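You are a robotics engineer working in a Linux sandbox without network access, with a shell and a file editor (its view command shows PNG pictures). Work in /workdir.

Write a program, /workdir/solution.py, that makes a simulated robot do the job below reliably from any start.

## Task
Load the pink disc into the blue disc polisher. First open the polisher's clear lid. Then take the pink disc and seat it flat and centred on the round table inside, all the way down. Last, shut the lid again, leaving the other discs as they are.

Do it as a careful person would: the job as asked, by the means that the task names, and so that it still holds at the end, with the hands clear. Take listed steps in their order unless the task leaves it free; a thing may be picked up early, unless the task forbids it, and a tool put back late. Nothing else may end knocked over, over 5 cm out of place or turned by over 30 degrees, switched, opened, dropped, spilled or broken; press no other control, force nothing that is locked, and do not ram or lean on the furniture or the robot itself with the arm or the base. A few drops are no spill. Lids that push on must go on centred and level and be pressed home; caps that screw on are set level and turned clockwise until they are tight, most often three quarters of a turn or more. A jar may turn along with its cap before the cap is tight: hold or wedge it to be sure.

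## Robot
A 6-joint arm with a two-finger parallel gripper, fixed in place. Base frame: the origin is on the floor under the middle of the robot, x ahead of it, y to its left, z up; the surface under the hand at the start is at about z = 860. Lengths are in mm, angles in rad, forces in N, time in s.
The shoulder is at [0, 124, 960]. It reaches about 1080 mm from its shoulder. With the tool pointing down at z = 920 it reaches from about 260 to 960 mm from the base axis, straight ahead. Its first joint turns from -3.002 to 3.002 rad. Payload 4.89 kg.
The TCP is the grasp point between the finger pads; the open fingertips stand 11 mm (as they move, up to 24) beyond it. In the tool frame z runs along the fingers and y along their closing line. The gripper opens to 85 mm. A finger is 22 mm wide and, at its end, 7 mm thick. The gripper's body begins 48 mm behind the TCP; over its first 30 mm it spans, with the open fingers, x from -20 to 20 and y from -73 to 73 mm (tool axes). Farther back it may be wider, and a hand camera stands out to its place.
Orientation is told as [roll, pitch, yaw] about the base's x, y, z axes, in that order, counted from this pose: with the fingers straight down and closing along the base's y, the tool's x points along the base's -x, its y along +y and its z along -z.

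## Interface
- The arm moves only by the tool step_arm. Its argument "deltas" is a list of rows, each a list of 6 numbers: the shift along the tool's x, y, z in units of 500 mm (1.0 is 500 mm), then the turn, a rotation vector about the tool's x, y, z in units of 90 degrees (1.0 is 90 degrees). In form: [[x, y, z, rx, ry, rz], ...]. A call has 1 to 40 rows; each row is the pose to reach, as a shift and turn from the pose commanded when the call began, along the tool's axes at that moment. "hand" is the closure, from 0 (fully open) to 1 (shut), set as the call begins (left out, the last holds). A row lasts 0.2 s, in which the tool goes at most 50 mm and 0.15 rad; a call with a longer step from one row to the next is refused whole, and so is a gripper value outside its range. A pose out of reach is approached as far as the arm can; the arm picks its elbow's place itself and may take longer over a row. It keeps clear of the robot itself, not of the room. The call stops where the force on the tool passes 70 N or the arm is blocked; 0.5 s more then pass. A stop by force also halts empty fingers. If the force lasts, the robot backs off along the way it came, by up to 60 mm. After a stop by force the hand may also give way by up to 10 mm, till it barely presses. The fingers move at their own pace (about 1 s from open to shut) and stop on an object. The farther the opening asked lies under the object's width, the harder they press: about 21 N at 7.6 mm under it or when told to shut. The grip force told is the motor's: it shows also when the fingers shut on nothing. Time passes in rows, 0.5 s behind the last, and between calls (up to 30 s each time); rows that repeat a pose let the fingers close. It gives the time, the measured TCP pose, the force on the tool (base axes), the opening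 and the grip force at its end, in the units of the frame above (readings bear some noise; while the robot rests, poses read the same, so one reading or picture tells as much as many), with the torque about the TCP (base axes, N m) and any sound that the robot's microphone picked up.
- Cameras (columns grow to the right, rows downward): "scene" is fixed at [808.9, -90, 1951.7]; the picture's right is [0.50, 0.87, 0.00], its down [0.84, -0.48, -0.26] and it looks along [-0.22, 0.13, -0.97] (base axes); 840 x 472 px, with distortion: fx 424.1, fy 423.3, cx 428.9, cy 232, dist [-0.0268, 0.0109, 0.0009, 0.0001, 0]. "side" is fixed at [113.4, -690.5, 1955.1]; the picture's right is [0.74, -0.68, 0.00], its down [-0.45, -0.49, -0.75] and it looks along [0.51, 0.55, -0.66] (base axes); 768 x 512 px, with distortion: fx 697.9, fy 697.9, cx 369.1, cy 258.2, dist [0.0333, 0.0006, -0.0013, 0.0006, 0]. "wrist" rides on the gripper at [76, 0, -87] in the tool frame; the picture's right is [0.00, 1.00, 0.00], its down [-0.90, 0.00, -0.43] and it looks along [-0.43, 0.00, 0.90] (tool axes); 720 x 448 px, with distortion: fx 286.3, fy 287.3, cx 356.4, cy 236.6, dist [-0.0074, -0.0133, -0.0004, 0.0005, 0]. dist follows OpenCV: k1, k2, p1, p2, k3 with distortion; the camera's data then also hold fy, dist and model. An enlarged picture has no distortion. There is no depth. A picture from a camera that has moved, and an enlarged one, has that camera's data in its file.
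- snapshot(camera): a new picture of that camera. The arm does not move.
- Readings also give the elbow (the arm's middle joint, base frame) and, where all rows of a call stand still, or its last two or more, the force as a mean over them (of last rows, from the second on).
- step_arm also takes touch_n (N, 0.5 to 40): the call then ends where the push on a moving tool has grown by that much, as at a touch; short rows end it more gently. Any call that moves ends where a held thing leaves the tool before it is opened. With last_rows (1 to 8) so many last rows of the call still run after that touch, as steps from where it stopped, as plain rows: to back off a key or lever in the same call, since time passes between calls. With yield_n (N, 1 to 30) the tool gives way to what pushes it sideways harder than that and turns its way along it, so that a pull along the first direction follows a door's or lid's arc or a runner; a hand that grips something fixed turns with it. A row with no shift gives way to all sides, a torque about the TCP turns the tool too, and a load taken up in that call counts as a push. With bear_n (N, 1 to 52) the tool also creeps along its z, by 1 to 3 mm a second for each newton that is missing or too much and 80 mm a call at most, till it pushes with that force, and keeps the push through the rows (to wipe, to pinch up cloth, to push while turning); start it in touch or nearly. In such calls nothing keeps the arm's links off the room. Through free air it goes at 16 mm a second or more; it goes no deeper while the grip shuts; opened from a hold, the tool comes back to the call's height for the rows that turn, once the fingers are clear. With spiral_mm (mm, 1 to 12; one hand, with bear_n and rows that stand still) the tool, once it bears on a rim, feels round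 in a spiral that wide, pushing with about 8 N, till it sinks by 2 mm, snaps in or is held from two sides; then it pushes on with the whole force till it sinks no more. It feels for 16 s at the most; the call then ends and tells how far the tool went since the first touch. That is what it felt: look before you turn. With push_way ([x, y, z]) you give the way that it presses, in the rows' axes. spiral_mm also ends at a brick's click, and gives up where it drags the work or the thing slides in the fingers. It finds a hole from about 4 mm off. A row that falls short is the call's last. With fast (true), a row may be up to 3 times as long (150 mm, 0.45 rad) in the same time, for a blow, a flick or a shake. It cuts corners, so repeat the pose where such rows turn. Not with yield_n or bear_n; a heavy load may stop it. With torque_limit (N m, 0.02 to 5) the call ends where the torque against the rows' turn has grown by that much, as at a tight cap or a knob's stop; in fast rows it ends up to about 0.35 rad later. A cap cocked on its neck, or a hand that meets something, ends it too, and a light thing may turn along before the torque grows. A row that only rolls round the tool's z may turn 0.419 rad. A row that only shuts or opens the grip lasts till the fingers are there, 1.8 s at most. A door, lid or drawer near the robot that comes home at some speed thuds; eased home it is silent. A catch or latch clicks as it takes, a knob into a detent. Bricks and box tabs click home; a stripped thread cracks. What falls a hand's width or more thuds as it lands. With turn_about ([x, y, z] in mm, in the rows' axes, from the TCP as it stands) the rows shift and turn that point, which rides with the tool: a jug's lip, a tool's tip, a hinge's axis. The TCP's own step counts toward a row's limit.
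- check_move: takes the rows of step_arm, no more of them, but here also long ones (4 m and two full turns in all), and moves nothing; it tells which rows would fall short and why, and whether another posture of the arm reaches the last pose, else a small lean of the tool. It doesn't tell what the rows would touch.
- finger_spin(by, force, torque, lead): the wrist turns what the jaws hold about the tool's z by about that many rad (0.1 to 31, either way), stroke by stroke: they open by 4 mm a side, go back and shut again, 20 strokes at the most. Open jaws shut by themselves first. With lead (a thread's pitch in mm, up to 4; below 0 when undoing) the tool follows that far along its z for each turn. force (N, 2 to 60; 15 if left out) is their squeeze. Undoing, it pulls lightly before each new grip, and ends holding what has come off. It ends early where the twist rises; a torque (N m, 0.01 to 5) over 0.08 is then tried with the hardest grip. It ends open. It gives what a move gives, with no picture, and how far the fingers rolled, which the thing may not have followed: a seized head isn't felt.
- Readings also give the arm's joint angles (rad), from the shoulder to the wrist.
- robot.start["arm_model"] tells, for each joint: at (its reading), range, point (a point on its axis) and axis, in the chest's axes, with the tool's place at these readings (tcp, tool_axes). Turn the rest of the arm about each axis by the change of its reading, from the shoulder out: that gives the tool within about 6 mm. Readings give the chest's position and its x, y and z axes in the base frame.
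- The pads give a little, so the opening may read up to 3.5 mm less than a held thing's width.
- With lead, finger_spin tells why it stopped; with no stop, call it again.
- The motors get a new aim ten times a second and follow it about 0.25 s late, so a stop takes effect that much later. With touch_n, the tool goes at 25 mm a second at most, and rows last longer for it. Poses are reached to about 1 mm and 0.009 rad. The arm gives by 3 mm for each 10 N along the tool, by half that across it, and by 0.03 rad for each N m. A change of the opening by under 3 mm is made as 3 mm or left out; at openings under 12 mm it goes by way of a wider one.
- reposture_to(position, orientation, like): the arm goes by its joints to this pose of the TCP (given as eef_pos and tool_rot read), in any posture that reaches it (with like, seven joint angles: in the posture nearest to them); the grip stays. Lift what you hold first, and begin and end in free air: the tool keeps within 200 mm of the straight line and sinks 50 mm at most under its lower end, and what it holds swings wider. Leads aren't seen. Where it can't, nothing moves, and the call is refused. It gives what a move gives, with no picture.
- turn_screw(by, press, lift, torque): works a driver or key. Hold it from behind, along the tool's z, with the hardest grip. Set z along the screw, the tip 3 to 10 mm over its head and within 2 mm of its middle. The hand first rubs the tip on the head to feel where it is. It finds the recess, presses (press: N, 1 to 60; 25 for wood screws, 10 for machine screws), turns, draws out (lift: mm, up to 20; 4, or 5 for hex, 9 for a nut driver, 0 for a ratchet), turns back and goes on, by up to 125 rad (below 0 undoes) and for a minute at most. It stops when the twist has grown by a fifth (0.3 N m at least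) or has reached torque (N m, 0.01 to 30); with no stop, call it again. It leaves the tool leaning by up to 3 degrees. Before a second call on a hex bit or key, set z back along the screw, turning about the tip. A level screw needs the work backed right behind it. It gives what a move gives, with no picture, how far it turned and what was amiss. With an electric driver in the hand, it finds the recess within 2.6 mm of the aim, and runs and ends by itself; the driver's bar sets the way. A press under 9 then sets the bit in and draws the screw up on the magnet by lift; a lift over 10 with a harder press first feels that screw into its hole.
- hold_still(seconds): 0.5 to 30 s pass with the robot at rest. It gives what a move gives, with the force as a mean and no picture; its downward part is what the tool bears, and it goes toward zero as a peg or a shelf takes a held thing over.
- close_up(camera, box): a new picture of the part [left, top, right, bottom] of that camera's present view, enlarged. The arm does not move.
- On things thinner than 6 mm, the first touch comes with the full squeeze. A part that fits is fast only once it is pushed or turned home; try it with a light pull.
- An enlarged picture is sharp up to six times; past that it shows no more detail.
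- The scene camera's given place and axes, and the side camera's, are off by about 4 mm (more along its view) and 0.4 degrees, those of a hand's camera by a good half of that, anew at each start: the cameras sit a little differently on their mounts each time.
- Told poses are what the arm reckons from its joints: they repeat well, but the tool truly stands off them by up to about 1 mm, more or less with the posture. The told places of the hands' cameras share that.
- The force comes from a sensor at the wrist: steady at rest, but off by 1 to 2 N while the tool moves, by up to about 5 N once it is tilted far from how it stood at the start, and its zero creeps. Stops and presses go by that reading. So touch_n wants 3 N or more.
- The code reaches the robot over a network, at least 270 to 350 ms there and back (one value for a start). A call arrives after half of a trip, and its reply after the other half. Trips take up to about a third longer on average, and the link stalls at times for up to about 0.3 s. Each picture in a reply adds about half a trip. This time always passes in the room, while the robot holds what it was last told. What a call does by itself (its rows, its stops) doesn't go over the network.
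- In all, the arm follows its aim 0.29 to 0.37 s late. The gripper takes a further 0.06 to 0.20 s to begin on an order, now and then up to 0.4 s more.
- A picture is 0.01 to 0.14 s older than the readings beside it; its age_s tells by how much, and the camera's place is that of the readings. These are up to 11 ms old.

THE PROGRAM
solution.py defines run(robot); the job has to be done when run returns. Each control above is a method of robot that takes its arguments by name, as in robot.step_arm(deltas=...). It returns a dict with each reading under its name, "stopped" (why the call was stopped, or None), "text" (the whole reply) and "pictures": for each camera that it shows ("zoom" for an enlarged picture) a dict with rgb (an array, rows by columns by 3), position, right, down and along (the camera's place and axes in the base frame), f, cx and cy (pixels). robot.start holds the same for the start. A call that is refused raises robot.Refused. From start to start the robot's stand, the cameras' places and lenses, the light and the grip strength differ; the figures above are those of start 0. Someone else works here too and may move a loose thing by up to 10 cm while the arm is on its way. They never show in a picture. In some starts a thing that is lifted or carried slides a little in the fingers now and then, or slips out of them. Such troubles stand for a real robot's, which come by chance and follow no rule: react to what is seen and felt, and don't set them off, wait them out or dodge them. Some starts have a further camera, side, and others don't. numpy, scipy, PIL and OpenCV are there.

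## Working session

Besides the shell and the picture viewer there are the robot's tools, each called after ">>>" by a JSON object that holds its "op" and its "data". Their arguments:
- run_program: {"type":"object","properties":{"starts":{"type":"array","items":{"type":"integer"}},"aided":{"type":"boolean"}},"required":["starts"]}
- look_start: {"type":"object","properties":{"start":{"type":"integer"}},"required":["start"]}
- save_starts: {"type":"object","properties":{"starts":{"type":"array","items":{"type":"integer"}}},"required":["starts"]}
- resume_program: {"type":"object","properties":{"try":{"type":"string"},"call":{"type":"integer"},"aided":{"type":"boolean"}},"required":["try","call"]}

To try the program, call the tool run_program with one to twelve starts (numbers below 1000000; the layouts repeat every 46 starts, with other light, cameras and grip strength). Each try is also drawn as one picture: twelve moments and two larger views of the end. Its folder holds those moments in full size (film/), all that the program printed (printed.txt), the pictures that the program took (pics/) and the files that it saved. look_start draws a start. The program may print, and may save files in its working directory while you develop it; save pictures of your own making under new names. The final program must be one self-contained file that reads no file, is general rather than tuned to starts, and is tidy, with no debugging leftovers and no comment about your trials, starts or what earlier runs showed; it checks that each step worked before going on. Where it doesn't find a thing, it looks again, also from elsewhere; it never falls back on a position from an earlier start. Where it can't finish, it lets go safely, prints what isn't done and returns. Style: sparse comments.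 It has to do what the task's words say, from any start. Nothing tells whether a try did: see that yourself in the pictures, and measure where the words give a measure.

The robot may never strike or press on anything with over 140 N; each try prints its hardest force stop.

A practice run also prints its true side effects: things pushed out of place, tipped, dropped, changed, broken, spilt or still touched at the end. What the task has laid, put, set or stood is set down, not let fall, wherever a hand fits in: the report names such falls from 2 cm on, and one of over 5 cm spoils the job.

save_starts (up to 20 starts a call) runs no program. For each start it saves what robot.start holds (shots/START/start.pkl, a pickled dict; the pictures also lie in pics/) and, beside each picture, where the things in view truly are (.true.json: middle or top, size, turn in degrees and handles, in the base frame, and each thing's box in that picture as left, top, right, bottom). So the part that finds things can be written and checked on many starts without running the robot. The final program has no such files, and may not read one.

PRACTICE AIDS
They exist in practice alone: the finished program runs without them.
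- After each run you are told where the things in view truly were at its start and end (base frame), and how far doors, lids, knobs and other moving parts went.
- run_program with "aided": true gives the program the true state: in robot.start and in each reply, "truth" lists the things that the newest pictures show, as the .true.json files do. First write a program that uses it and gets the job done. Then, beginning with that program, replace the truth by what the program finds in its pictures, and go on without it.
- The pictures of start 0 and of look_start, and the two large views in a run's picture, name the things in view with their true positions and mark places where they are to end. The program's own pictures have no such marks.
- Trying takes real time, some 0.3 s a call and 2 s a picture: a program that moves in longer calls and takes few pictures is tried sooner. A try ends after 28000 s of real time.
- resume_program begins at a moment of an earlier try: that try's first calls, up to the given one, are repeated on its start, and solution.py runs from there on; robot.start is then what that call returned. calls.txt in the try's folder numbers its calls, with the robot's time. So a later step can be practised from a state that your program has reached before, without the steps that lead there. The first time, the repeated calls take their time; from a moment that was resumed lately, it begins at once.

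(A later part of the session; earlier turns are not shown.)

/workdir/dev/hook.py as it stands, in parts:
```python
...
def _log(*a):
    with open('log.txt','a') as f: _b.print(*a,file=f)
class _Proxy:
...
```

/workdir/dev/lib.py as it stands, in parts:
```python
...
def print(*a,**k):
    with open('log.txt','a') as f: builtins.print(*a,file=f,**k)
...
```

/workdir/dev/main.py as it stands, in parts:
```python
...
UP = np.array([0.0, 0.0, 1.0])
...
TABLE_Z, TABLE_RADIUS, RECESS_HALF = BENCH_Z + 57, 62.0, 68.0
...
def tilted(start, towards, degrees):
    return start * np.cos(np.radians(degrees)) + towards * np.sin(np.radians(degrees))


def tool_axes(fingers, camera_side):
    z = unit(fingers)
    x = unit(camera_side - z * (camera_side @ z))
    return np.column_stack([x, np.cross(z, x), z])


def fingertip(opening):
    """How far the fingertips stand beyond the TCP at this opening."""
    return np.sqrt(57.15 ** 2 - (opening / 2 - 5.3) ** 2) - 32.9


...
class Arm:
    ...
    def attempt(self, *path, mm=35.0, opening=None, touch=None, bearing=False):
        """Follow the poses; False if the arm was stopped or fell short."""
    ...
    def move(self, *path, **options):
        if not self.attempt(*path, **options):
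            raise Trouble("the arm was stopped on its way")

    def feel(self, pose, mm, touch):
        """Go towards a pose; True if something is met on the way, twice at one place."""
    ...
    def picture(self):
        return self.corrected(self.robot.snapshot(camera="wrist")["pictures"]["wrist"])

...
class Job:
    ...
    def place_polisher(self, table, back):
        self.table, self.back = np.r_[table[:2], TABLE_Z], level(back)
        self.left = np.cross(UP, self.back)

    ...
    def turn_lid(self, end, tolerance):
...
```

>>> {"op": "run_program", "data": {"starts": [6026,6027,6028,6029,6030,6031,6032,6033,6034,6035,6036,6037]}}

```text
start 6026: the program ran to its end; ended at 145 s after 65 calls; force stops 0; side effects: none; picture: runs/058_start6026/film.png
truly, at the start (base frame, mm): disc polisher lid middle [747.0, 82.0, 940.0], turned to -0.0 degrees (shut 0.0, open 100.0); disc middle [833.0, -228.0, 926.0], turned -45.0 degrees; disc polisher well top [750.0, 85.0, 917.0], turned -45.0 degrees
truly, at the end (base frame, mm): disc polisher lid middle [747.0, 82.0, 940.0], turned to -0.0 degrees (shut 0.0, open 100.0); disc middle [750.0, 85.0, 918.0], turned -179.0 degrees; disc polisher well top [750.0, 85.0, 917.0], turned -45.0 degrees; disc polisher repair key middle [638.0, 44.0, 939.0], slid to -0.0 (shut 0.0, open 3.0); disc polisher clean key middle [709.0, -27.0, 939.0], slid to -0.0 (shut 0.0, open 3.0); disc copier verify key middle [506.0, 181.0, 1037.0], slid to -0.0 (shut 0.0, open 3.0); disc polisher middle [736.0, 71.0, 897.0], turned -45.0 degrees; disc polisher table middle [750.0, 85.0, 914.0], turned to -0.4 degrees (shut 0.0, open 360.0); disc copier copy key middle [450.0, 238.0, 1037.0], slid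 to -0.0 (shut 0.0, open 3.0); disc copier upper tray middle [517.0, 248.0, 968.0], slid to 0.0 (shut 0.0, open 150.0); disc middle [801.0, -260.0, 926.0], turned -45.0 degrees; disc middle [769.0, -292.0, 926.0], turned -45.0 degrees; disc copier middle [566.0, 297.0, 980.0], turned -45.0 degrees; disc copier lower tray middle [517.0, 248.0, 898.0], slid to 0.0 (shut 0.0, open 150.0); disc middle [864.0, -196.0, 926.0], turned -45.0 degrees; disc middle [896.0, -165.0, 926.0], turned -45.0 degrees
truly, parts that move: disc polisher lid turns from 0 (shut) to 100 (open) degrees: -0 at the start, -0 to 97.9 on the way, -0 at the end; disc polisher repair key slides from 0 (shut) to 3 (open) mm: -0 at the start, -0 to -0 on the way, -0 at the end; disc polisher clean key slides from 0 (shut) to 3 (open) mm: -0 at the start, -0 to -0 on the way, -0 at the end; disc copier verify key slides from 0 (shut) to 3 (open) mm: -0 at the start, -0 to -0 on the way, -0 at the end; disc copier upper tray slides from 0 (shut) to 150 (open) mm: 0 at the start, 0 to 0 on the way, 0 at the end; disc copier copy key slides from 0 (shut) to 3 (open) mm: -0 at the start, -0 to -0 on the way, -0 at the end; disc copier lower tray slides from 0 (shut) to 150 (open) mm: 0 at the start, 0 to 0 on the way, 0 at the end; disc polisher table turns from 0 (shut) to 360 (open) degrees: -0 at the start, -0.5 to -0 on the way, -0.4 at the end

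start 6027: the program ran to its end; ended at 131 s after 63 calls; force stops 0; side effects: none; picture: runs/058_start6027/film.png
truly, at the start (base frame, mm): disc polisher lid middle [782.0, 189.0, 940.0], turned to -0.0 degrees (shut 0.0, open 100.0); disc middle [868.0, -122.0, 926.0], turned -45.0 degrees; disc polisher well top [785.0, 191.0, 917.0], turned -45.0 degrees; disc polisher clean key middle [744.0, 79.0, 939.0], slid to -0.0 (shut 0.0, open 3.0); disc polisher repair key middle [673.0, 150.0, 939.0], slid to -0.0 (shut 0.0, open 3.0); disc middle [804.0, -186.0, 926.0], turned -45.0 degrees; disc middle [836.0, -154.0, 926.0], turned -45.0 degrees; disc copier verify key middle [542.0, 287.0, 1037.0], slid to -0.0 (shut 0.0, open 3.0); disc middle [900.0, -90.0, 926.0], turned -45.0 degrees
truly, at the end (base frame, mm): disc polisher lid middle [782.0, 189.0, 940.0], turned to -0.0 degrees (shut 0.0, open 100.0); disc middle [784.0, 191.0, 918.0], turned -180.0 degrees; disc polisher well top [785.0, 191.0, 917.0], turned -45.0 degrees; disc polisher repair key middle [673.0, 150.0, 939.0], slid to -0.0 (shut 0.0, open 3.0); disc polisher clean key middle [744.0, 79.0, 939.0], slid to -0.0 (shut 0.0, open 3.0); disc copier verify key middle [542.0, 287.0, 1037.0], slid to -0.0 (shut 0.0, open 3.0); disc polisher middle [771.0, 177.0, 897.0], turned -45.0 degrees; disc polisher table middle [785.0, 191.0, 914.0], turned to -0.3 degrees (shut 0.0, open 360.0); disc copier copy key middle [485.0, 344.0, 1037.0], slid to -0.0 (shut 0.0, open 3.0); disc copier upper tray middle [552.0, 354.0, 968.0], slid to 0.0 (shut 0.0, open 150.0); disc middle [836.0, -154.0, 926.0], turned -45.0 degrees; disc middle [804.0, -186.0, 926.0], turned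 -45.0 degrees; disc copier middle [601.0, 403.0, 980.0], turned -45.0 degrees; disc middle [900.0, -90.0, 926.0], turned -45.0 degrees; disc copier lower tray middle [552.0, 354.0, 898.0], slid to 0.0 (shut 0.0, open 150.0); disc middle [931.0, -58.0, 926.0], turned -45.0 degrees
truly, parts that move: disc polisher lid turns from 0 (shut) to 100 (open) degrees: -0 at the start, -0 to 96.9 on the way, -0 at the end; disc polisher clean key slides from 0 (shut) to 3 (open) mm: -0 at the start, -0 to -0 on the way, -0 at the end; disc polisher repair key slides from 0 (shut) to 3 (open) mm: -0 at the start, -0 to -0 on the way, -0 at the end; disc copier verify key slides from 0 (shut) to 3 (open) mm: -0 at the start, -0 to -0 on the way, -0 at the end; disc copier upper tray slides from 0 (shut) to 150 (open) mm: 0 at the start, 0 to 0 on the way, 0 at the end; disc copier copy key slides from 0 (shut) to 3 (open) mm: -0 at the start, -0 to -0 on the way, -0 at the end; disc copier lower tray slides from 0 (shut) to 150 (open) mm: 0 at the start, 0 to 0 on the way, 0 at the end; disc polisher table turns from 0 (shut) to 360 (open) degrees: -0 at the start, -0.5 to -0 on the way, -0.3 at the end

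start 6028: the program ran to its end; ended at 141 s after 65 calls; force stops 0; side effects: none; picture: runs/058_start6028/film.png
truly, at the start (base frame, mm): disc polisher lid middle [782.0, 118.0, 940.0], turned to -0.0 degrees (shut 0.0, open 100.0); disc middle [868.0, -193.0, 926.0], turned -45.0 degrees; disc polisher well top [785.0, 120.0, 917.0], turned -45.0 degrees; disc copier verify key middle [542.0, 216.0, 1037.0], slid to -0.0 (shut 0.0, open 3.0); disc copier copy key middle [485.0, 273.0, 1037.0], slid to -0.0 (shut 0.0, open 3.0); disc copier upper tray middle [552.0, 283.0, 968.0], slid to 0.0 (shut 0.0, open 150.0); disc polisher repair key middle [673.0, 79.0, 939.0], slid to -0.0 (shut 0.0, open 3.0); disc copier middle [601.0, 332.0, 980.0], turned -45.0 degrees; disc copier lower tray middle [552.0, 283.0, 898.0], slid to 0.0 (shut 0.0, open 150.0); disc polisher clean key middle [744.0, 9.0, 939.0], slid to -0.0 (shut 0.0, open 3.0)
truly, at the end (base frame, mm): disc polisher lid middle [782.0, 118.0, 940.0], turned to -0.0 degrees (shut 0.0, open 100.0); disc middle [785.0, 120.0, 918.0], turned -179.0 degrees; disc polisher well top [785.0, 120.0, 917.0], turned -45.0 degrees; disc polisher repair key middle [673.0, 79.0, 939.0], slid to -0.0 (shut 0.0, open 3.0); disc polisher clean key middle [744.0, 9.0, 939.0], slid to -0.0 (shut 0.0, open 3.0); disc copier verify key middle [542.0, 216.0, 1037.0], slid to -0.0 (shut 0.0, open 3.0); disc polisher middle [771.0, 106.0, 897.0], turned -45.0 degrees; disc polisher table middle [785.0, 120.0, 914.0], turned to -0.2 degrees (shut 0.0, open 360.0); disc copier copy key middle [485.0, 273.0, 1037.0], slid to -0.0 (shut 0.0, open 3.0); disc copier upper tray middle [552.0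, 283.0, 968.0], slid to 0.0 (shut 0.0, open 150.0); disc middle [836.0, -225.0, 926.0], turned -45.0 degrees; disc middle [804.0, -256.0, 926.0], turned -45.0 degrees; disc copier middle [601.0, 332.0, 980.0], turned -45.0 degrees; disc middle [900.0, -161.0, 926.0], turned -45.0 degrees; disc copier lower tray middle [552.0, 283.0, 898.0], slid to 0.0 (shut 0.0, open 150.0); disc middle [931.0, -129.0, 926.0], turned -45.0 degrees
truly, parts that move: disc polisher lid turns from 0 (shut) to 100 (open) degrees: -0 at the start, -0 to 97.3 on the way, -0 at the end; disc copier verify key slides from 0 (shut) to 3 (open) mm: -0 at the start, -0 to -0 on the way, -0 at the end; disc copier copy key slides from 0 (shut) to 3 (open) mm: -0 at the start, -0 to -0 on the way, -0 at the end; disc copier upper tray slides from 0 (shut) to 150 (open) mm: 0 at the start, 0 to 0 on the way, 0 at the end; disc polisher repair key slides from 0 (shut) to 3 (open) mm: -0 at the start, -0 to -0 on the way, -0 at the end; disc copier lower tray slides from 0 (shut) to 150 (open) mm: 0 at the start, 0 to 0 on the way, 0 at the end; disc polisher clean key slides from 0 (shut) to 3 (open) mm: -0 at the start, -0 to -0 on the way, -0 at the end; disc polisher table turns from 0 (shut) to 360 (open) degrees: 0 at the start, -0.4 to 0 on the way, -0.2 at the end

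start 6029: the program ran to its end; ended at 160 s after 77 calls; force stops 0; side effects: none; picture: runs/058_start6029/film.png
truly, at the start (base frame, mm): disc polisher lid middle [712.0, 118.0, 940.0], turned to -0.0 degrees (shut 0.0, open 100.0); disc middle [797.0, -193.0, 926.0], turned -45.0 degrees; disc polisher well top [714.0, 120.0, 917.0], turned -45.0 degrees; disc copier verify key middle [471.0, 216.0, 1037.0], slid to -0.0 (shut 0.0, open 3.0); disc polisher repair key middle [602.0, 79.0, 939.0], slid to -0.0 (shut 0.0, open 3.0); disc copier copy key middle [414.0, 273.0, 1037.0], slid to -0.0 (shut 0.0, open 3.0); disc polisher clean key middle [673.0, 9.0, 939.0], slid to -0.0 (shut 0.0, open 3.0); disc copier upper tray middle [481.0, 283.0, 968.0], slid to 0.0 (shut 0.0, open 150.0); disc polisher middle [700.0, 106.0, 897.0], turned -45.0 degrees; disc copier middle [530.0, 332.0, 980.0], turned -45.0 degrees; disc copier lower tray middle [481.0, 283.0, 898.0], slid to 0.0 (shut 0.0, open 150.0)
truly, at the end (base frame, mm): disc polisher lid middle [712.0, 118.0, 940.0], turned to -0.0 degrees (shut 0.0, open 100.0); disc middle [715.0, 121.0, 918.0], turned -179.0 degrees; disc polisher well top [714.0, 120.0, 917.0], turned -45.0 degrees; disc polisher repair key middle [602.0, 79.0, 939.0], slid to -0.0 (shut 0.0, open 3.0); disc polisher clean key middle [673.0, 9.0, 939.0], slid to -0.0 (shut 0.0, open 3.0); disc copier verify key middle [471.0, 216.0, 1037.0], slid to -0.0 (shut 0.0, open 3.0); disc polisher middle [700.0, 106.0, 897.0], turned -45.0 degrees; disc polisher table middle [714.0, 120.0, 914.0], turned to 0.2 degrees (shut 0.0, open 360.0); disc copier copy key middle [414.0, 273.0, 1037.0], slid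 to -0.0 (shut 0.0, open 3.0); disc copier upper tray middle [481.0, 283.0, 968.0], slid to 0.0 (shut 0.0, open 150.0); disc middle [765.0, -225.0, 926.0], turned -45.0 degrees; disc middle [733.0, -256.0, 926.0], turned -45.0 degrees; disc copier middle [530.0, 332.0, 980.0], turned -45.0 degrees; disc copier lower tray middle [481.0, 283.0, 898.0], slid to 0.0 (shut 0.0, open 150.0); disc middle [829.0, -161.0, 926.0], turned -45.0 degrees; disc middle [861.0, -129.0, 926.0], turned -45.0 degrees
truly, parts that move: disc polisher lid turns from 0 (shut) to 100 (open) degrees: -0 at the start, -0 to 97.3 on the way, -0 at the end; disc copier verify key slides from 0 (shut) to 3 (open) mm: -0 at the start, -0 to -0 on the way, -0 at the end; disc polisher repair key slides from 0 (shut) to 3 (open) mm: -0 at the start, -0 to -0 on the way, -0 at the end; disc copier copy key slides from 0 (shut) to 3 (open) mm: -0 at the start, -0 to -0 on the way, -0 at the end; disc polisher clean key slides from 0 (shut) to 3 (open) mm: -0 at the start, -0 to -0 on the way, -0 at the end; disc copier upper tray slides from 0 (shut) to 150 (open) mm: 0 at the start, 0 to 0 on the way, 0 at the end; disc copier lower tray slides from 0 (shut) to 150 (open) mm: 0 at the start, 0 to 0 on the way, 0 at the end; disc polisher table turns from 0 (shut) to 360 (open) degrees: -0 at the start, -0.4 to 0.7 on the way, 0.2 at the end

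start 6030: the program ran to its end; ended at 142 s after 65 calls; force stops 0; side effects: none; picture: runs/058_start6030/film.png
truly, at the start (base frame, mm): disc polisher lid middle [747.0, 153.0, 940.0], turned to -0.0 degrees (shut 0.0, open 100.0); disc middle [832.0, -157.0, 926.0], turned -45.0 degrees; disc polisher well top [750.0, 156.0, 917.0], turned -45.0 degrees; disc copier verify key middle [506.0, 252.0, 1037.0], slid to -0.0 (shut 0.0, open 3.0); disc copier copy key middle [450.0, 308.0, 1037.0], slid to -0.0 (shut 0.0, open 3.0); disc polisher repair key middle [638.0, 115.0, 939.0], slid to -0.0 (shut 0.0, open 3.0); disc copier upper tray middle [516.0, 318.0, 968.0], slid to 0.0 (shut 0.0, open 150.0); disc polisher clean key middle [709.0, 44.0, 939.0], slid to -0.0 (shut 0.0, open 3.0); disc copier middle [566.0, 368.0, 980.0], turned -45.0 degrees
truly, at the end (base frame, mm): disc polisher lid middle [747.0, 153.0, 940.0], turned to -0.0 degrees (shut 0.0, open 100.0); disc middle [749.0, 155.0, 918.0], turned 180.0 degrees; disc polisher well top [750.0, 156.0, 917.0], turned -45.0 degrees; disc polisher repair key middle [638.0, 115.0, 939.0], slid to -0.0 (shut 0.0, open 3.0); disc polisher clean key middle [709.0, 44.0, 939.0], slid to -0.0 (shut 0.0, open 3.0); disc copier verify key middle [506.0, 252.0, 1037.0], slid to -0.0 (shut 0.0, open 3.0); disc polisher middle [735.0, 142.0, 897.0], turned -45.0 degrees; disc polisher table middle [750.0, 156.0, 914.0], turned to -0.4 degrees (shut 0.0, open 360.0); disc copier copy key middle [450.0, 308.0, 1037.0], slid to -0.0 (shut 0.0, open 3.0); disc copier upper tray middle [516.0, 318.0, 968.0], slid to 0.0 (shut 0.0, open 150.0); disc middle [801.0, -189.0, 926.0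], turned -45.0 degrees; disc middle [769.0, -221.0, 926.0], turned -45.0 degrees; disc middle [864.0, -126.0, 926.0], turned -45.0 degrees; disc copier middle [566.0, 368.0, 980.0], turned -45.0 degrees; disc copier lower tray middle [516.0, 318.0, 898.0], slid to 0.0 (shut 0.0, open 150.0); disc middle [896.0, -94.0, 926.0], turned -45.0 degrees
truly, parts that move: disc polisher lid turns from 0 (shut) to 100 (open) degrees: -0 at the start, -0 to 96.9 on the way, -0 at the end; disc copier verify key slides from 0 (shut) to 3 (open) mm: -0 at the start, -0 to -0 on the way, -0 at the end; disc copier copy key slides from 0 (shut) to 3 (open) mm: -0 at the start, -0 to -0 on the way, -0 at the end; disc polisher repair key slides from 0 (shut) to 3 (open) mm: -0 at the start, -0 to -0 on the way, -0 at the end; disc copier upper tray slides from 0 (shut) to 150 (open) mm: 0 at the start, 0 to 0 on the way, 0 at the end; disc polisher clean key slides from 0 (shut) to 3 (open) mm: -0 at the start, -0 to -0 on the way, -0 at the end; disc copier lower tray slides from 0 (shut) to 150 (open) mm: 0 at the start, 0 to 0 on the way, 0 at the end; disc polisher table turns from 0 (shut) to 360 (open) degrees: 0 at the start, -0.4 to 0 on the way, -0.4 at the end

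start 6031: the program ran to its end; ended at 156 s after 77 calls; force stops 0; side effects: none; picture: runs/058_start6031/film.png
truly, at the start (base frame, mm): disc polisher lid middle [747.0, 83.0, 940.0], turned to -0.0 degrees (shut 0.0, open 100.0); disc middle [832.0, -228.0, 926.0], turned -45.0 degrees; disc polisher well top [750.0, 85.0, 917.0], turned -45.0 degrees; disc copier verify key middle [506.0, 181.0, 1037.0], slid to -0.0 (shut 0.0, open 3.0); disc polisher repair key middle [638.0, 44.0, 939.0], slid to -0.0 (shut 0.0, open 3.0); disc polisher clean key middle [709.0, -27.0, 939.0], slid to -0.0 (shut 0.0, open 3.0)
truly, at the end (base frame, mm): disc polisher lid middle [747.0, 83.0, 940.0], turned to -0.0 degrees (shut 0.0, open 100.0); disc middle [750.0, 86.0, 918.0], turned 179.0 degrees; disc polisher well top [750.0, 85.0, 917.0], turned -45.0 degrees; disc polisher repair key middle [638.0, 44.0, 939.0], slid to -0.0 (shut 0.0, open 3.0); disc polisher clean key middle [709.0, -27.0, 939.0], slid to -0.0 (shut 0.0, open 3.0); disc copier verify key middle [506.0, 181.0, 1037.0], slid to -0.0 (shut 0.0, open 3.0); disc polisher middle [735.0, 71.0, 897.0], turned -45.0 degrees; disc polisher table middle [750.0, 85.0, 914.0], turned to 0.6 degrees (shut 0.0, open 360.0); disc copier copy key middle [450.0, 238.0, 1037.0], slid to -0.0 (shut 0.0, open 3.0); disc copier upper tray middle [516.0, 248.0, 968.0], slid to 0.0 (shut 0.0, open 150.0); disc middle [801.0, -260.0, 926.0], turned -45.0 degrees; disc middle [769.0, -292.0, 926.0], turned -45.0 degrees; disc copier middle [566.0, 297.0, 980.0], turned -45.0 degrees; disc copier lower tray middle [516.0, 248.0, 898.0], slid to 0.0 (shut 0.0, open 150.0); disc middle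 [864.0, -196.0, 926.0], turned -45.0 degrees; disc middle [896.0, -164.0, 926.0], turned -45.0 degrees
truly, parts that move: disc polisher lid turns from 0 (shut) to 100 (open) degrees: -0 at the start, -0 to 97.7 on the way, -0 at the end; disc copier verify key slides from 0 (shut) to 3 (open) mm: -0 at the start, -0 to -0 on the way, -0 at the end; disc polisher repair key slides from 0 (shut) to 3 (open) mm: -0 at the start, -0 to -0 on the way, -0 at the end; disc polisher clean key slides from 0 (shut) to 3 (open) mm: -0 at the start, -0 to -0 on the way, -0 at the end; disc copier upper tray slides from 0 (shut) to 150 (open) mm: 0 at the start, 0 to 0 on the way, 0 at the end; disc copier copy key slides from 0 (shut) to 3 (open) mm: -0 at the start, -0 to -0 on the way, -0 at the end; disc copier lower tray slides from 0 (shut) to 150 (open) mm: 0 at the start, 0 to 0 on the way, 0 at the end; disc polisher table turns from 0 (shut) to 360 (open) degrees: -0 at the start, -0.4 to 1 on the way, 0.6 at the end

start 6032: the program ran to its end; ended at 143 s after 65 calls; force stops 0; side effects: none; picture: runs/058_start6032/film.png
truly, at the start (base frame, mm): disc polisher lid middle [782.0, 189.0, 940.0], turned to -0.0 degrees (shut 0.0, open 100.0); disc middle [868.0, -122.0, 926.0], turned -45.0 degrees; disc polisher well top [785.0, 191.0, 917.0], turned -45.0 degrees; disc middle [804.0, -186.0, 926.0], turned -45.0 degrees
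truly, at the end (base frame, mm): disc polisher lid middle [782.0, 189.0, 940.0], turned to -0.0 degrees (shut 0.0, open 100.0); disc middle [784.0, 191.0, 918.0], turned -179.0 degrees; disc polisher well top [785.0, 191.0, 917.0], turned -45.0 degrees; disc polisher repair key middle [673.0, 150.0, 939.0], slid to -0.0 (shut 0.0, open 3.0); disc polisher clean key middle [744.0, 79.0, 939.0], slid to -0.0 (shut 0.0, open 3.0); disc copier verify key middle [542.0, 287.0, 1037.0], slid to -0.0 (shut 0.0, open 3.0); disc polisher middle [771.0, 177.0, 897.0], turned -45.0 degrees; disc polisher table middle [785.0, 191.0, 914.0], turned to -0.1 degrees (shut 0.0, open 360.0); disc copier upper tray middle [552.0, 354.0, 968.0], slid to 0.0 (shut 0.0, open 150.0); disc middle [836.0, -154.0, 926.0], turned -45.0 degrees; disc middle [804.0, -186.0, 926.0], turned -45.0 degrees; disc copier middle [601.0, 403.0, 980.0], turned -45.0 degrees; disc middle [900.0, -90.0, 926.0], turned -45.0 degrees; disc copier lower tray middle [552.0, 354.0, 898.0], slid to 0.0 (shut 0.0, open 150.0); disc middle [931.0, -58.0, 926.0], turned -45.0 degrees; disc stand middle [870.0, -120.0, 880.0], turned -45.0 degrees
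truly, parts that move: disc polisher lid turns from 0 (shut) to 100 (open) degrees: -0 at the start, -0 to 96.9 on the way, -0 at the end; disc polisher repair key slides from 0 (shut) to 3 (open) mm: -0 at the start, -0 to -0 on the way, -0 at the end; disc polisher clean key slides from 0 (shut) to 3 (open) mm: -0 at the start, -0 to -0 on the way, -0 at the end; disc copier verify key slides from 0 (shut) to 3 (open) mm: -0 at the start, -0 to -0 on the way, -0 at the end; disc copier upper tray slides from 0 (shut) to 150 (open) mm: 0 at the start, 0 to 0 on the way, 0 at the end; disc copier lower tray slides from 0 (shut) to 150 (open) mm: 0 at the start, 0 to 0 on the way, 0 at the end; disc polisher table turns from 0 (shut) to 360 (open) degrees: -0 at the start, -0.2 to -0 on the way, -0.1 at the end; transfer bench third top drawer slides from 0 (shut) to 400 (open) mm: 0 at the start, 0 to 0 on the way, 0 at the end

start 6033: the program ran to its end; ended at 129 s after 63 calls; force stops 0; side effects: none; picture: runs/058_start6033/film.png
truly, at the start (base frame, mm): disc polisher lid middle [782.0, 118.0, 940.0], turned to -0.0 degrees (shut 0.0, open 100.0); disc middle [868.0, -193.0, 926.0], turned -45.0 degrees; disc polisher well top [785.0, 120.0, 917.0], turned -45.0 degrees
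truly, at the end (base frame, mm): disc polisher lid middle [782.0, 118.0, 940.0], turned to -0.0 degrees (shut 0.0, open 100.0); disc middle [786.0, 121.0, 918.0], turned -180.0 degrees; disc polisher well top [785.0, 120.0, 917.0], turned -45.0 degrees; disc polisher repair key middle [673.0, 79.0, 939.0], slid to -0.0 (shut 0.0, open 3.0); disc polisher clean key middle [744.0, 9.0, 939.0], slid to -0.0 (shut 0.0, open 3.0); disc copier verify key middle [542.0, 216.0, 1037.0], slid to -0.0 (shut 0.0, open 3.0); disc polisher middle [771.0, 106.0, 897.0], turned -45.0 degrees; disc polisher table middle [785.0, 120.0, 914.0], turned to -0.5 degrees (shut 0.0, open 360.0); disc copier copy key middle [485.0, 273.0, 1037.0], slid to -0.0 (shut 0.0, open 3.0); disc copier upper tray middle [552.0, 283.0, 968.0], slid to 0.0 (shut 0.0, open 150.0); disc middle [836.0, -225.0, 926.0], turned -45.0 degrees; disc middle [804.0, -256.0, 926.0], turned -45.0 degrees; disc copier middle [601.0, 332.0, 980.0], turned -45.0 degrees; disc copier lower tray middle [552.0, 283.0, 898.0], slid to 0.0 (shut 0.0, open 150.0); disc middle [900.0, -161.0, 926.0], turned -45.0 degrees; disc middle [931.0, -129.0, 926.0], turned -45.0 degrees
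truly, parts that move: disc polisher lid turns from 0 (shut) to 100 (open) degrees: -0 at the start, -0 to 97.1 on the way, -0 at the end; disc polisher clean key slides from 0 (shut) to 3 (open) mm: -0 at the start, -0 to -0 on the way, -0 at the end; disc polisher repair key slides from 0 (shut) to 3 (open) mm: -0 at the start, -0 to -0 on the way, -0 at the end; disc copier verify key slides from 0 (shut) to 3 (open) mm: -0 at the start, -0 to -0 on the way, -0 at the end; disc copier upper tray slides from 0 (shut) to 150 (open) mm: 0 at the start, 0 to 0 on the way, 0 at the end; disc copier copy key slides from 0 (shut) to 3 (open) mm: -0 at the start, -0 to -0 on the way, -0 at the end; disc copier lower tray slides from 0 (shut) to 150 (open) mm: 0 at the start, 0 to 0 on the way, 0 at the end; disc polisher table turns from 0 (shut) to 360 (open) degrees: -0 at the start, -0.6 to -0 on the way, -0.5 at the end

start 6034: the program ran to its end; ended at 150 s after 88 calls; force stops 0; side effects: disc was dropped, not set down; picture: runs/058_start6034/film.png
truly, at the start (base frame, mm): disc polisher lid middle [712.0, 118.0, 940.0], turned to -0.0 degrees (shut 0.0, open 100.0); disc middle [797.0, -193.0, 926.0], turned -45.0 degrees; disc polisher well top [714.0, 120.0, 917.0], turned -45.0 degrees; disc copier verify key middle [471.0, 217.0, 1037.0], slid to -0.0 (shut 0.0, open 3.0); disc copier copy key middle [414.0, 273.0, 1037.0], slid to -0.0 (shut 0.0, open 3.0); disc polisher repair key middle [603.0, 79.0, 939.0], slid to -0.0 (shut 0.0, open 3.0); disc polisher clean key middle [673.0, 9.0, 939.0], slid to -0.0 (shut 0.0, open 3.0); disc copier upper tray middle [481.0, 283.0, 968.0], slid to 0.0 (shut 0.0, open 150.0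); disc copier middle [530.0, 333.0, 980.0], turned -45.0 degrees; disc polisher middle [700.0, 106.0, 897.0], turned -45.0 degrees; disc copier lower tray middle [481.0, 283.0, 898.0], slid to 0.0 (shut 0.0, open 150.0)
truly, at the end (base frame, mm): disc polisher lid middle [779.0, 185.0, 1019.0], turned to 96.8 degrees (shut 0.0, open 100.0); disc middle [692.0, 136.0, 928.0], turned -177.0 degrees; disc polisher well top [714.0, 120.0, 917.0], turned -45.0 degrees; disc copier verify key middle [471.0, 217.0, 1037.0], slid to -0.0 (shut 0.0, open 3.0); disc copier copy key middle [414.0, 273.0, 1037.0], slid to -0.0 (shut 0.0, open 3.0); disc polisher repair key middle [603.0, 79.0, 939.0], slid to -0.0 (shut 0.0, open 3.0); disc copier upper tray middle [481.0, 283.0, 968.0], slid to 0.0 (shut 0.0, open 150.0); disc polisher clean key middle [673.0, 9.0, 939.0], slid to -0.0 (shut 0.0, open 3.0); disc copier lower tray middle [481.0, 283.0, 898.0], slid to 0.0 (shut 0.0, open 150.0); disc copier middle [530.0, 333.0, 980.0], turned -45.0 degrees; disc polisher middle [700.0, 106.0, 897.0], turned -45.0 degrees; disc polisher table middle [714.0, 120.0, 914.0], turned to -0.1 degrees (shut 0.0, open 360.0)
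truly, parts that move: disc polisher lid turns from 0 (shut) to 100 (open) degrees: -0 at the start, -0 to 97.5 on the way, 96.8 at the end; disc copier verify key slides from 0 (shut) to 3 (open) mm: -0 at the start, -0 to -0 on the way, -0 at the end; disc copier copy key slides from 0 (shut) to 3 (open) mm: -0 at the start, -0 to -0 on the way, -0 at the end; disc polisher repair key slides from 0 (shut) to 3 (open) mm: -0 at the start, -0 to -0 on the way, -0 at the end; disc polisher clean key slides from 0 (shut) to 3 (open) mm: -0 at the start, -0 to -0 on the way, -0 at the end; disc copier upper tray slides from 0 (shut) to 150 (open) mm: 0 at the start, 0 to 0 on the way, 0 at the end; disc copier lower tray slides from 0 (shut) to 150 (open) mm: 0 at the start, 0 to 0 on the way, 0 at the end; disc polisher table turns from 0 (shut) to 360 (open) degrees: -0 at the start, -0.1 to -0 on the way, -0.1 at the end
Not done: seat the pink disc, shut the lid (the pink disc was not found).

start 6035: the program ran to its end; ended at 186 s after 89 calls; force stops 0; side effects: none; picture: runs/058_start6035/film.png
truly, at the start (base frame, mm): disc polisher lid middle [747.0, 153.0, 940.0], turned to -0.0 degrees (shut 0.0, open 100.0); disc middle [832.0, -157.0, 926.0], turned -45.0 degrees; disc polisher well top [750.0, 156.0, 917.0], turned -45.0 degrees
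truly, at the end (base frame, mm): disc polisher lid middle [747.0, 153.0, 940.0], turned to -0.0 degrees (shut 0.0, open 100.0); disc middle [750.0, 155.0, 918.0], turned -179.0 degrees; disc polisher well top [750.0, 156.0, 917.0], turned -45.0 degrees; disc polisher repair key middle [638.0, 115.0, 939.0], slid to -0.0 (shut 0.0, open 3.0); disc polisher clean key middle [709.0, 44.0, 939.0], slid to -0.0 (shut 0.0, open 3.0); disc copier verify key middle [506.0, 252.0, 1037.0], slid to -0.0 (shut 0.0, open 3.0); disc polisher middle [735.0, 142.0, 897.0], turned -45.0 degrees; disc polisher table middle [750.0, 156.0, 914.0], turned to 2.8 degrees (shut 0.0, open 360.0); disc copier copy key middle [450.0, 308.0, 1037.0], slid to -0.0 (shut 0.0, open 3.0); disc copier upper tray middle [516.0, 318.0, 968.0], slid to 0.0 (shut 0.0, open 150.0); disc middle [801.0, -189.0, 926.0], turned -45.0 degrees; disc middle [769.0, -221.0, 926.0], turned -45.0 degrees; disc copier middle [566.0, 368.0, 980.0], turned -45.0 degrees; disc middle [864.0, -126.0, 926.0], turned -45.0 degrees; disc copier lower tray middle [516.0, 318.0, 898.0], slid to 0.0 (shut 0.0, open 150.0); disc middle [896.0, -94.0, 926.0], turned -45.0 degrees
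truly, parts that move: disc polisher lid turns from 0 (shut) to 100 (open) degrees: -0 at the start, -0 to 97.5 on the way, -0 at the end; disc polisher clean key slides from 0 (shut) to 3 (open) mm: -0 at the start, -0 to -0 on the way, -0 at the end; disc polisher repair key slides from 0 (shut) to 3 (open) mm: -0 at the start, -0 to -0 on the way, -0 at the end; disc copier verify key slides from 0 (shut) to 3 (open) mm: -0 at the start, -0 to -0 on the way, -0 at the end; disc copier upper tray slides from 0 (shut) to 150 (open) mm: 0 at the start, 0 to 0 on the way, 0 at the end; disc copier copy key slides from 0 (shut) to 3 (open) mm: -0 at the start, -0 to -0 on the way, -0 at the end; disc copier lower tray slides from 0 (shut) to 150 (open) mm: 0 at the start, 0 to 0 on the way, 0 at the end; disc polisher table turns from 0 (shut) to 360 (open) degrees: 0 at the start, -0.3 to 3.1 on the way, 2.8 at the end

start 6036: the program ran to its end; ended at 198 s after 95 calls; force stops 0; side effects: none; picture: runs/058_start6036/film.png
truly, at the start (base frame, mm): disc polisher lid middle [747.0, 83.0, 940.0], turned to -0.0 degrees (shut 0.0, open 100.0); disc middle [832.0, -228.0, 926.0], turned -45.0 degrees; disc polisher well top [750.0, 85.0, 917.0], turned -45.0 degrees; disc polisher clean key middle [709.0, -27.0, 939.0], slid to -0.0 (shut 0.0, open 3.0); disc polisher repair key middle [638.0, 44.0, 939.0], slid to -0.0 (shut 0.0, open 3.0); disc middle [769.0, -292.0, 926.0], turned -45.0 degrees; disc copier verify key middle [506.0, 181.0, 1037.0], slid to -0.0 (shut 0.0, open 3.0); disc middle [801.0, -260.0, 926.0], turned -45.0 degrees
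truly, at the end (base frame, mm): disc polisher lid middle [747.0, 82.0, 940.0], turned to -0.0 degrees (shut 0.0, open 100.0); disc middle [750.0, 84.0, 918.0], turned 63.0 degrees; disc polisher well top [750.0, 85.0, 917.0], turned -45.0 degrees; disc polisher repair key middle [638.0, 44.0, 939.0], slid to -0.0 (shut 0.0, open 3.0); disc polisher clean key middle [709.0, -27.0, 939.0], slid to -0.0 (shut 0.0, open 3.0); disc copier verify key middle [506.0, 181.0, 1037.0], slid to -0.0 (shut 0.0, open 3.0); disc polisher middle [735.0, 71.0, 897.0], turned -45.0 degrees; disc polisher table middle [750.0, 85.0, 914.0], turned to 1.1 degrees (shut 0.0, open 360.0); disc copier copy key middle [450.0, 238.0, 1037.0], slid to -0.0 (shut 0.0, open 3.0); disc copier upper tray middle [516.0, 248.0, 968.0], slid to 0.0 (shut 0.0, open 150.0); disc middle [801.0, -260.0, 926.0], turned -45.0 degrees; disc middle [769.0, -292.0, 926.0], turned -45.0 degrees; disc middle [864.0, -196.0, 926.0], turned -45.0 degrees; disc copier middle [566.0, 297.0, 980.0], turned -45.0 degrees; disc copier lower tray middle [516.0, 248.0, 898.0], slid to 0.0 (shut 0.0, open 150.0); disc middle [896.0, -164.0, 926.0], turned -45.0 degrees
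truly, parts that move: disc polisher lid turns from 0 (shut) to 100 (open) degrees: -0 at the start, -0 to 97.1 on the way, -0 at the end; disc polisher clean key slides from 0 (shut) to 3 (open) mm: -0 at the start, -0 to -0 on the way, -0 at the end; disc polisher repair key slides from 0 (shut) to 3 (open) mm: -0 at the start, -0 to -0 on the way, -0 at the end; disc copier verify key slides from 0 (shut) to 3 (open) mm: -0 at the start, -0 to -0 on the way, -0 at the end; disc copier upper tray slides from 0 (shut) to 150 (open) mm: 0 at the start, 0 to 0 on the way, 0 at the end; disc copier copy key slides from 0 (shut) to 3 (open) mm: -0 at the start, -0 to -0 on the way, -0 at the end; disc copier lower tray slides from 0 (shut) to 150 (open) mm: 0 at the start, 0 to 0 on the way, 0 at the end; disc polisher table turns from 0 (shut) to 360 (open) degrees: -0 at the start, -0.1 to 1.3 on the way, 1.1 at the end

start 6037: the program ran to its end; ended at 142 s after 65 calls; force stops 0; side effects: none; picture: runs/058_start6037/film.png
truly, at the start (base frame, mm): disc polisher lid middle [782.0, 189.0, 940.0], turned to -0.0 degrees (shut 0.0, open 100.0); disc middle [868.0, -122.0, 926.0], turned -45.0 degrees; disc polisher well top [785.0, 191.0, 917.0], turned -45.0 degrees; disc copier verify key middle [542.0, 287.0, 1037.0], slid to -0.0 (shut 0.0, open 3.0); disc copier copy key middle [485.0, 344.0, 1037.0], slid to -0.0 (shut 0.0, open 3.0); disc polisher repair key middle [673.0, 150.0, 939.0], slid to -0.0 (shut 0.0, open 3.0); disc copier upper tray middle [552.0, 354.0, 968.0], slid to 0.0 (shut 0.0, open 150.0); disc polisher clean key middle [744.0, 79.0, 939.0], slid to -0.0 (shut 0.0, open 3.0); disc copier middle [601.0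, 403.0, 980.0], turned -45.0 degrees; disc copier lower tray middle [552.0, 354.0, 898.0], slid to 0.0 (shut 0.0, open 150.0); disc polisher middle [771.0, 177.0, 897.0], turned -45.0 degrees
truly, at the end (base frame, mm): disc polisher lid middle [782.0, 189.0, 940.0], turned to -0.0 degrees (shut 0.0, open 100.0); disc middle [783.0, 191.0, 918.0], turned -179.0 degrees; disc polisher well top [785.0, 191.0, 917.0], turned -45.0 degrees; disc polisher repair key middle [673.0, 150.0, 939.0], slid to -0.0 (shut 0.0, open 3.0); disc polisher clean key middle [744.0, 79.0, 939.0], slid to -0.0 (shut 0.0, open 3.0); disc copier verify key middle [542.0, 287.0, 1037.0], slid to -0.0 (shut 0.0, open 3.0); disc polisher middle [771.0, 177.0, 897.0], turned -45.0 degrees; disc polisher table middle [785.0, 191.0, 914.0], turned to -0.1 degrees (shut 0.0, open 360.0); disc copier copy key middle [485.0, 344.0, 1037.0], slid to -0.0 (shut 0.0, open 3.0); disc copier upper tray middle [552.0, 354.0, 968.0], slid to 0.0 (shut 0.0, open 150.0); disc middle [836.0, -154.0, 926.0], turned -45.0 degrees; disc middle [804.0, -186.0, 926.0], turned -45.0 degrees; disc copier middle [601.0, 403.0, 980.0], turned -45.0 degrees; disc copier lower tray middle [552.0, 354.0, 898.0], slid to 0.0 (shut 0.0, open 150.0); disc middle [900.0, -90.0, 926.0], turned -45.0 degrees; disc middle [931.0, -58.0, 926.0], turned -45.0 degrees
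truly, parts that move: disc polisher lid turns from 0 (shut) to 100 (open) degrees: -0 at the start, -0 to 96.8 on the way, -0 at the end; disc copier verify key slides from 0 (shut) to 3 (open) mm: -0 at the start, -0 to -0 on the way, -0 at the end; disc copier copy key slides from 0 (shut) to 3 (open) mm: -0 at the start, -0 to -0 on the way, -0 at the end; disc polisher repair key slides from 0 (shut) to 3 (open) mm: -0 at the start, -0 to -0 on the way, -0 at the end; disc copier upper tray slides from 0 (shut) to 150 (open) mm: 0 at the start, 0 to 0 on the way, 0 at the end; disc polisher clean key slides from 0 (shut) to 3 (open) mm: -0 at the start, -0 to -0 on the way, -0 at the end; disc copier lower tray slides from 0 (shut) to 150 (open) mm: 0 at the start, 0 to 0 on the way, 0 at the end; disc polisher table turns from 0 (shut) to 360 (open) degrees: -0 at the start, -0.3 to -0 on the way, -0.1 at the end
```

```bash
cd /workdir/runs; for d in 058_*; do echo "$d $(awk '{c=$4; printf "%s",(c=="step_arm")?"m":(c=="snapshot")?"S":(c=="check_move")?"c":"Z"}' $d/calls.txt)"; done; sed -n 33,48p 058_start6034/calls.txt | cut -c1-200; ls 058_start6034/pics | grep png | tr '\n' ' '
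```

```text
058_start6026 cmmScmmSmmmmmmmmmmSmmmSmcmScmScmSmmmmmmSmmmmmmmmmmmSZmSmmmmmmmmmm
058_start6027 cmScmSmmmmmmmmmmSmmmSmcmScmScmSmmmmmmSmmmmmmmmmmmSZmSmmmmmmmmmm
058_start6028 cmmScmmSmmmmmmmmmmSmmmSmcmScmScmSmmmmmmSmmmmmmmmmmmSZmSmmmmmmmmmm
058_start6029 cmmScmmSmmmmmmmmmmSmmmSmcmScmScmSmmmmmmSmmmmmmmmmmmSZmmmmmmmmmmSZmSmmmmmmmmmm
058_start6030 cmmScmmSmmmmmmmmmmSmmmSmcmScmScmSmmmmmmSmmmmmmmmmmmSZmSmmmmmmmmmm
058_start6031 cmScmSmmmmmmmmmmSmmmSmcmScmScmSmmmmmmSmmmmmmmmmmmSZmmmmmmmmmmmmSZmSmmmmmmmmmm
058_start6032 cmmScmmSmmmmmmmmmmSmmmSmcmScmScmSmmmmmmSmmmmmmmmmmmSZmSmmmmmmmmmm
058_start6033 cmScmSmmmmmmmmmmSmmmSmcmScmScmSmmmmmmSmmmmmmmmmmmSZmSmmmmmmmmmm
058_start6034 cmScmSmmmmmmmmmmSmmmSmcmScmScmSmmmmmmSmmmSmSmSmScmScmScmScmScmSmmSmSmSmScmScmScmScmScmSm
058_start6035 cmScmSmmmmmmmmmmSmmmSmcmScmScmSmmmmmmSmmmmmmmmmmmSZmmmmmmmmmmSZmmmmmmmmmmmmSZmSmmmmmmmmmm
058_start6036 cmScmSmmmmmmmmmmSmmmSmcmScmScmSmmmmmmmcmScmScmSmmmmmmmcmScmScmSmmmmmmSmmmmmmmmmmmSZmSmmmmmmmmmm
058_start6037 cmmScmmSmmmmmmmmmmSmmmSmcmScmScmSmmmmmmSmmmmmmmmmmmSZmSmmmmmmmmmm
33 63.1 s step_arm
34 64.9 s step_arm
35 67.0 s step_arm
36 69.2 s step_arm
37 74.2 s step_arm
38 74.5 s snapshot
39 75.5 s step_arm
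40 77.1 s step_arm
41 79.0 s step_arm
42 79.4 s snapshot
43 80.9 s step_arm
44 81.3 s snapshot
45 83.8 s step_arm
46 84.2 s snapshot
47 88.1 s step_arm
48 88.5 s snapshot
000_scene.png 000_side.png 000_wrist.png 003_wrist.png 007_wrist.png 022_wrist.png 027_wrist.png 032_wrist.png 036_wrist.png 040_wrist.png 050_wrist.png 054_wrist.png 057_wrist.png 059_wrist.png 062_wrist.png 066_wrist.png 069_wrist.png 073_wrist.png 076_wrist.png 080_wrist.png 083_wrist.png 086_wrist.png 088_wrist.png 091_wrist.png 094_wrist.png 098_wrist.png 101_wrist.png 105_wrist.png 108_wrist.png 
```

View /workdir/runs/058_start6034/film.png

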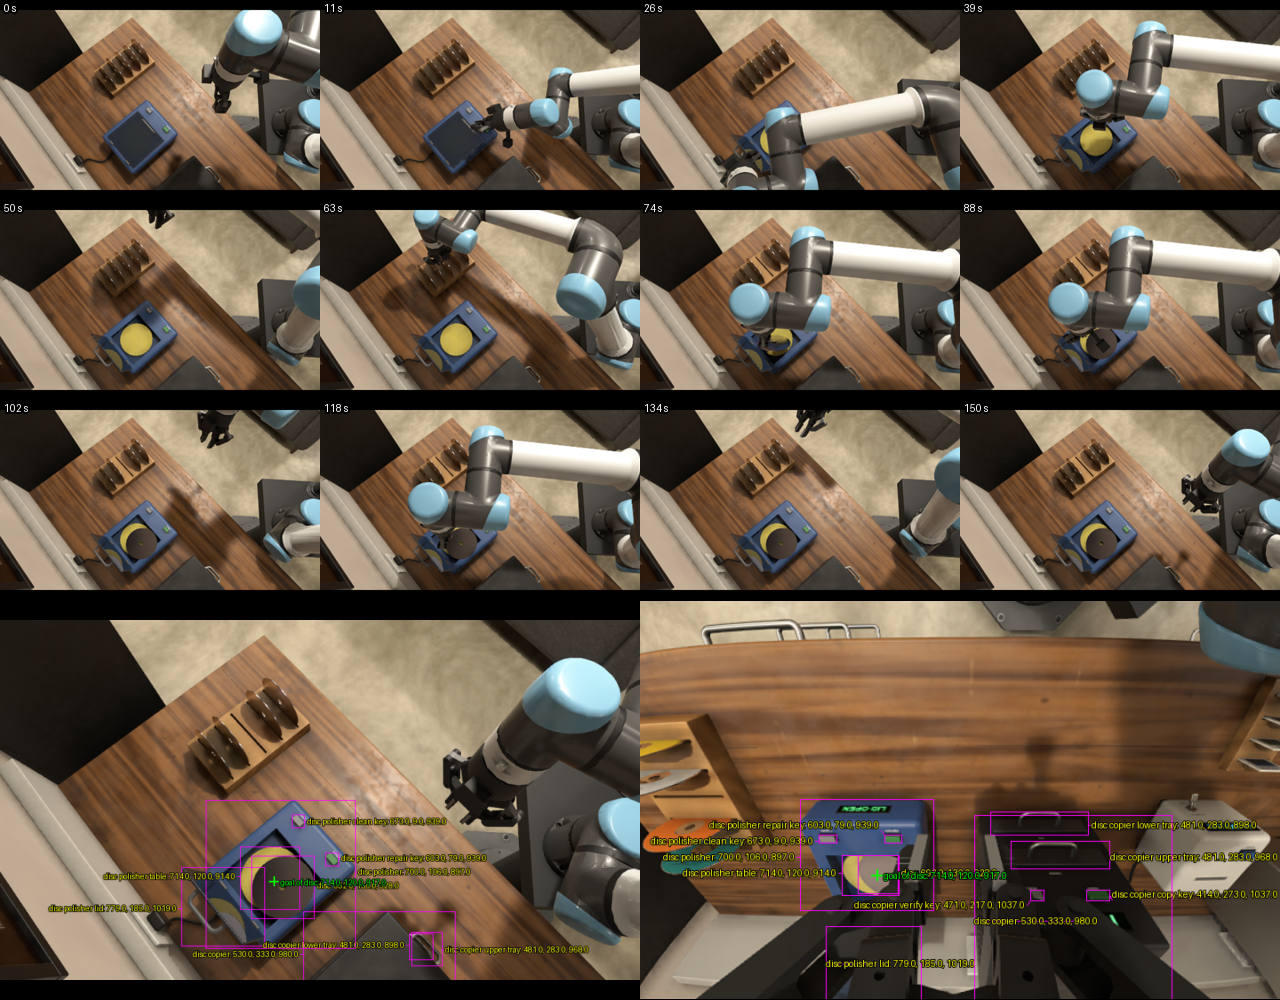

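```bash
cd /workdir; cat dev/hook_drop.py; python - <<'E'
import cv2,glob,numpy as np
a=cv2.imread('runs/058_start6034/pics/054_wrist.png'); 
fs=sorted(glob.glob('runs/057_start4/pics/*_wrist.png')); print(fs[7:12])
b=cv2.imread(fs[9])
c=cv2.imread('runs/058_start6034/pics/050_wrist.png')
cv2.imwrite('/tmp/m.png',np.hstack([cv2.resize(x[40:380,170:550],None,fx=1.3,fy=1.3) for x in (c,a,b)]))
E
```

```text
# ---- experiment: the first lift lets the disc go above its slot, a little to one side
_draw=Job.draw_disc; _n=[0]
def _dropping(self):
    _n[0]+=1
    if _n[0]>1: return _draw(self)
    arm=self.arm; pos,axes=self.grasp[1]
    rs=np.random.RandomState(int(abs(pos[0])*1000)%100000); h=rs.uniform(55,80); off=rs.choice([-1,1])*rs.uniform(2.5,3.5)
    arm.move((pos+40*UP,axes),(pos+h*UP+off*self.back,axes),mm=12); arm.grip(8); arm.move((pos+140*UP,axes),mm=15)
    _log('DROP',h,off); return False
Job.draw_disc=_dropping
['runs/057_start4/pics/043_wrist.png', 'runs/057_start4/pics/055_wrist.png', 'runs/057_start4/pics/057_wrist.png', 'runs/057_start4/pics/060_wrist.png', 'runs/057_start4/pics/062_wrist.png']
```

View /tmp/m.png

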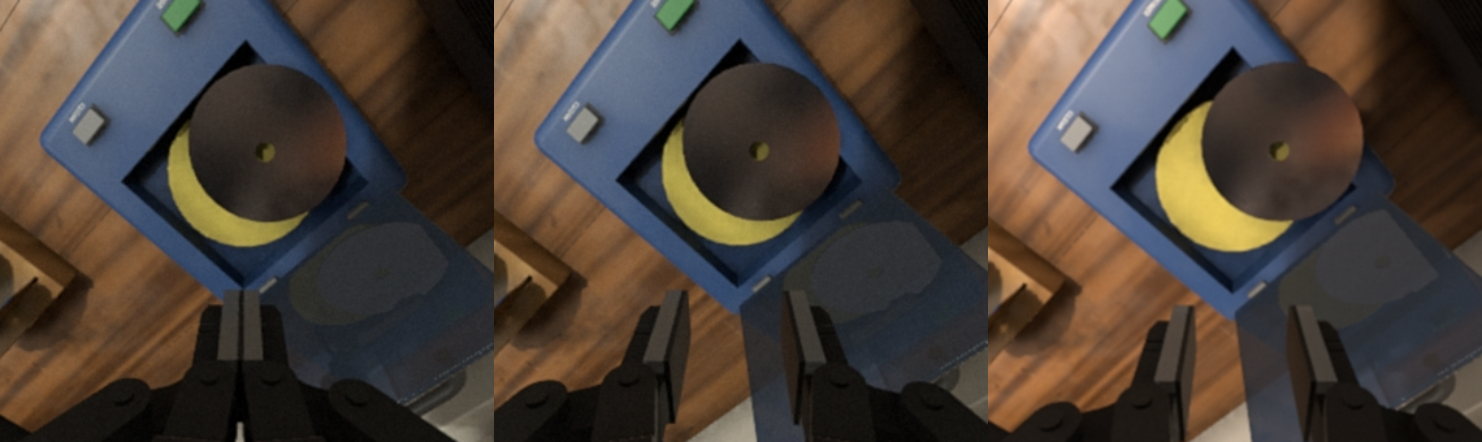

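```bash
cd /workdir/dev; cat > exp_r1.py <<'E'

def white_balance(pic): return np.array([1.0, 1.0, 1.0])
def run(robot):
    r=_Proxy(robot); r.start=dict(robot.hold_still(seconds=0.5),pictures={'wrist':None}); job=Job(r); arm=job.arm
    job.place_polisher(np.array([714.3,120.2]),np.array([1,1,0.]))
    def side_pose(way,tilt=25):
        axes = tool_axes(tilted(-UP, way, tilt), -way if way@job.back>-0.3 else way)
        edge = fingertip(0) * axes[:, 2] - 11 * tilted(way, UP, tilt)
        return (lambda radius,height,across=0:(job.table + radius * way + height * UP +across*np.cross(UP,way)- edge, axes)),edge
    at,edge=side_pose(-job.left)
    arm.move(at(30,90),at(80,40),opening=0); arm.feel(at(80,5),mm=1,touch=3); _log('DECK',(arm.pos+edge)[2]-TABLE_Z)
    deck=(arm.pos+edge)[2]-TABLE_Z
    arm.move(at(30,90))
    at,edge=side_pose(job.left)
    arm.move(at(30,90),at(94,40)); arm.feel(at(94,deck+0.7),mm=2,touch=3)
    arm.attempt(at(67,deck+0.7),mm=1,touch=4)
    arm.move(at(67,40),at(30,90))
    arm.move((job.table+217*UP,tool_axes(-UP,job.left-job.back)),opening=32); arm.picture()
    job.lid_angle=96.8; job.turn_lid(0,2)
    arm.move((job.table-260*job.back+200*UP,tool_axes(tilted(-UP,job.back,20),-job.back))); arm.picture()
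E
cat main.py hook.py exp_r1.py > ../solution.py
```

```text
(no output)
```

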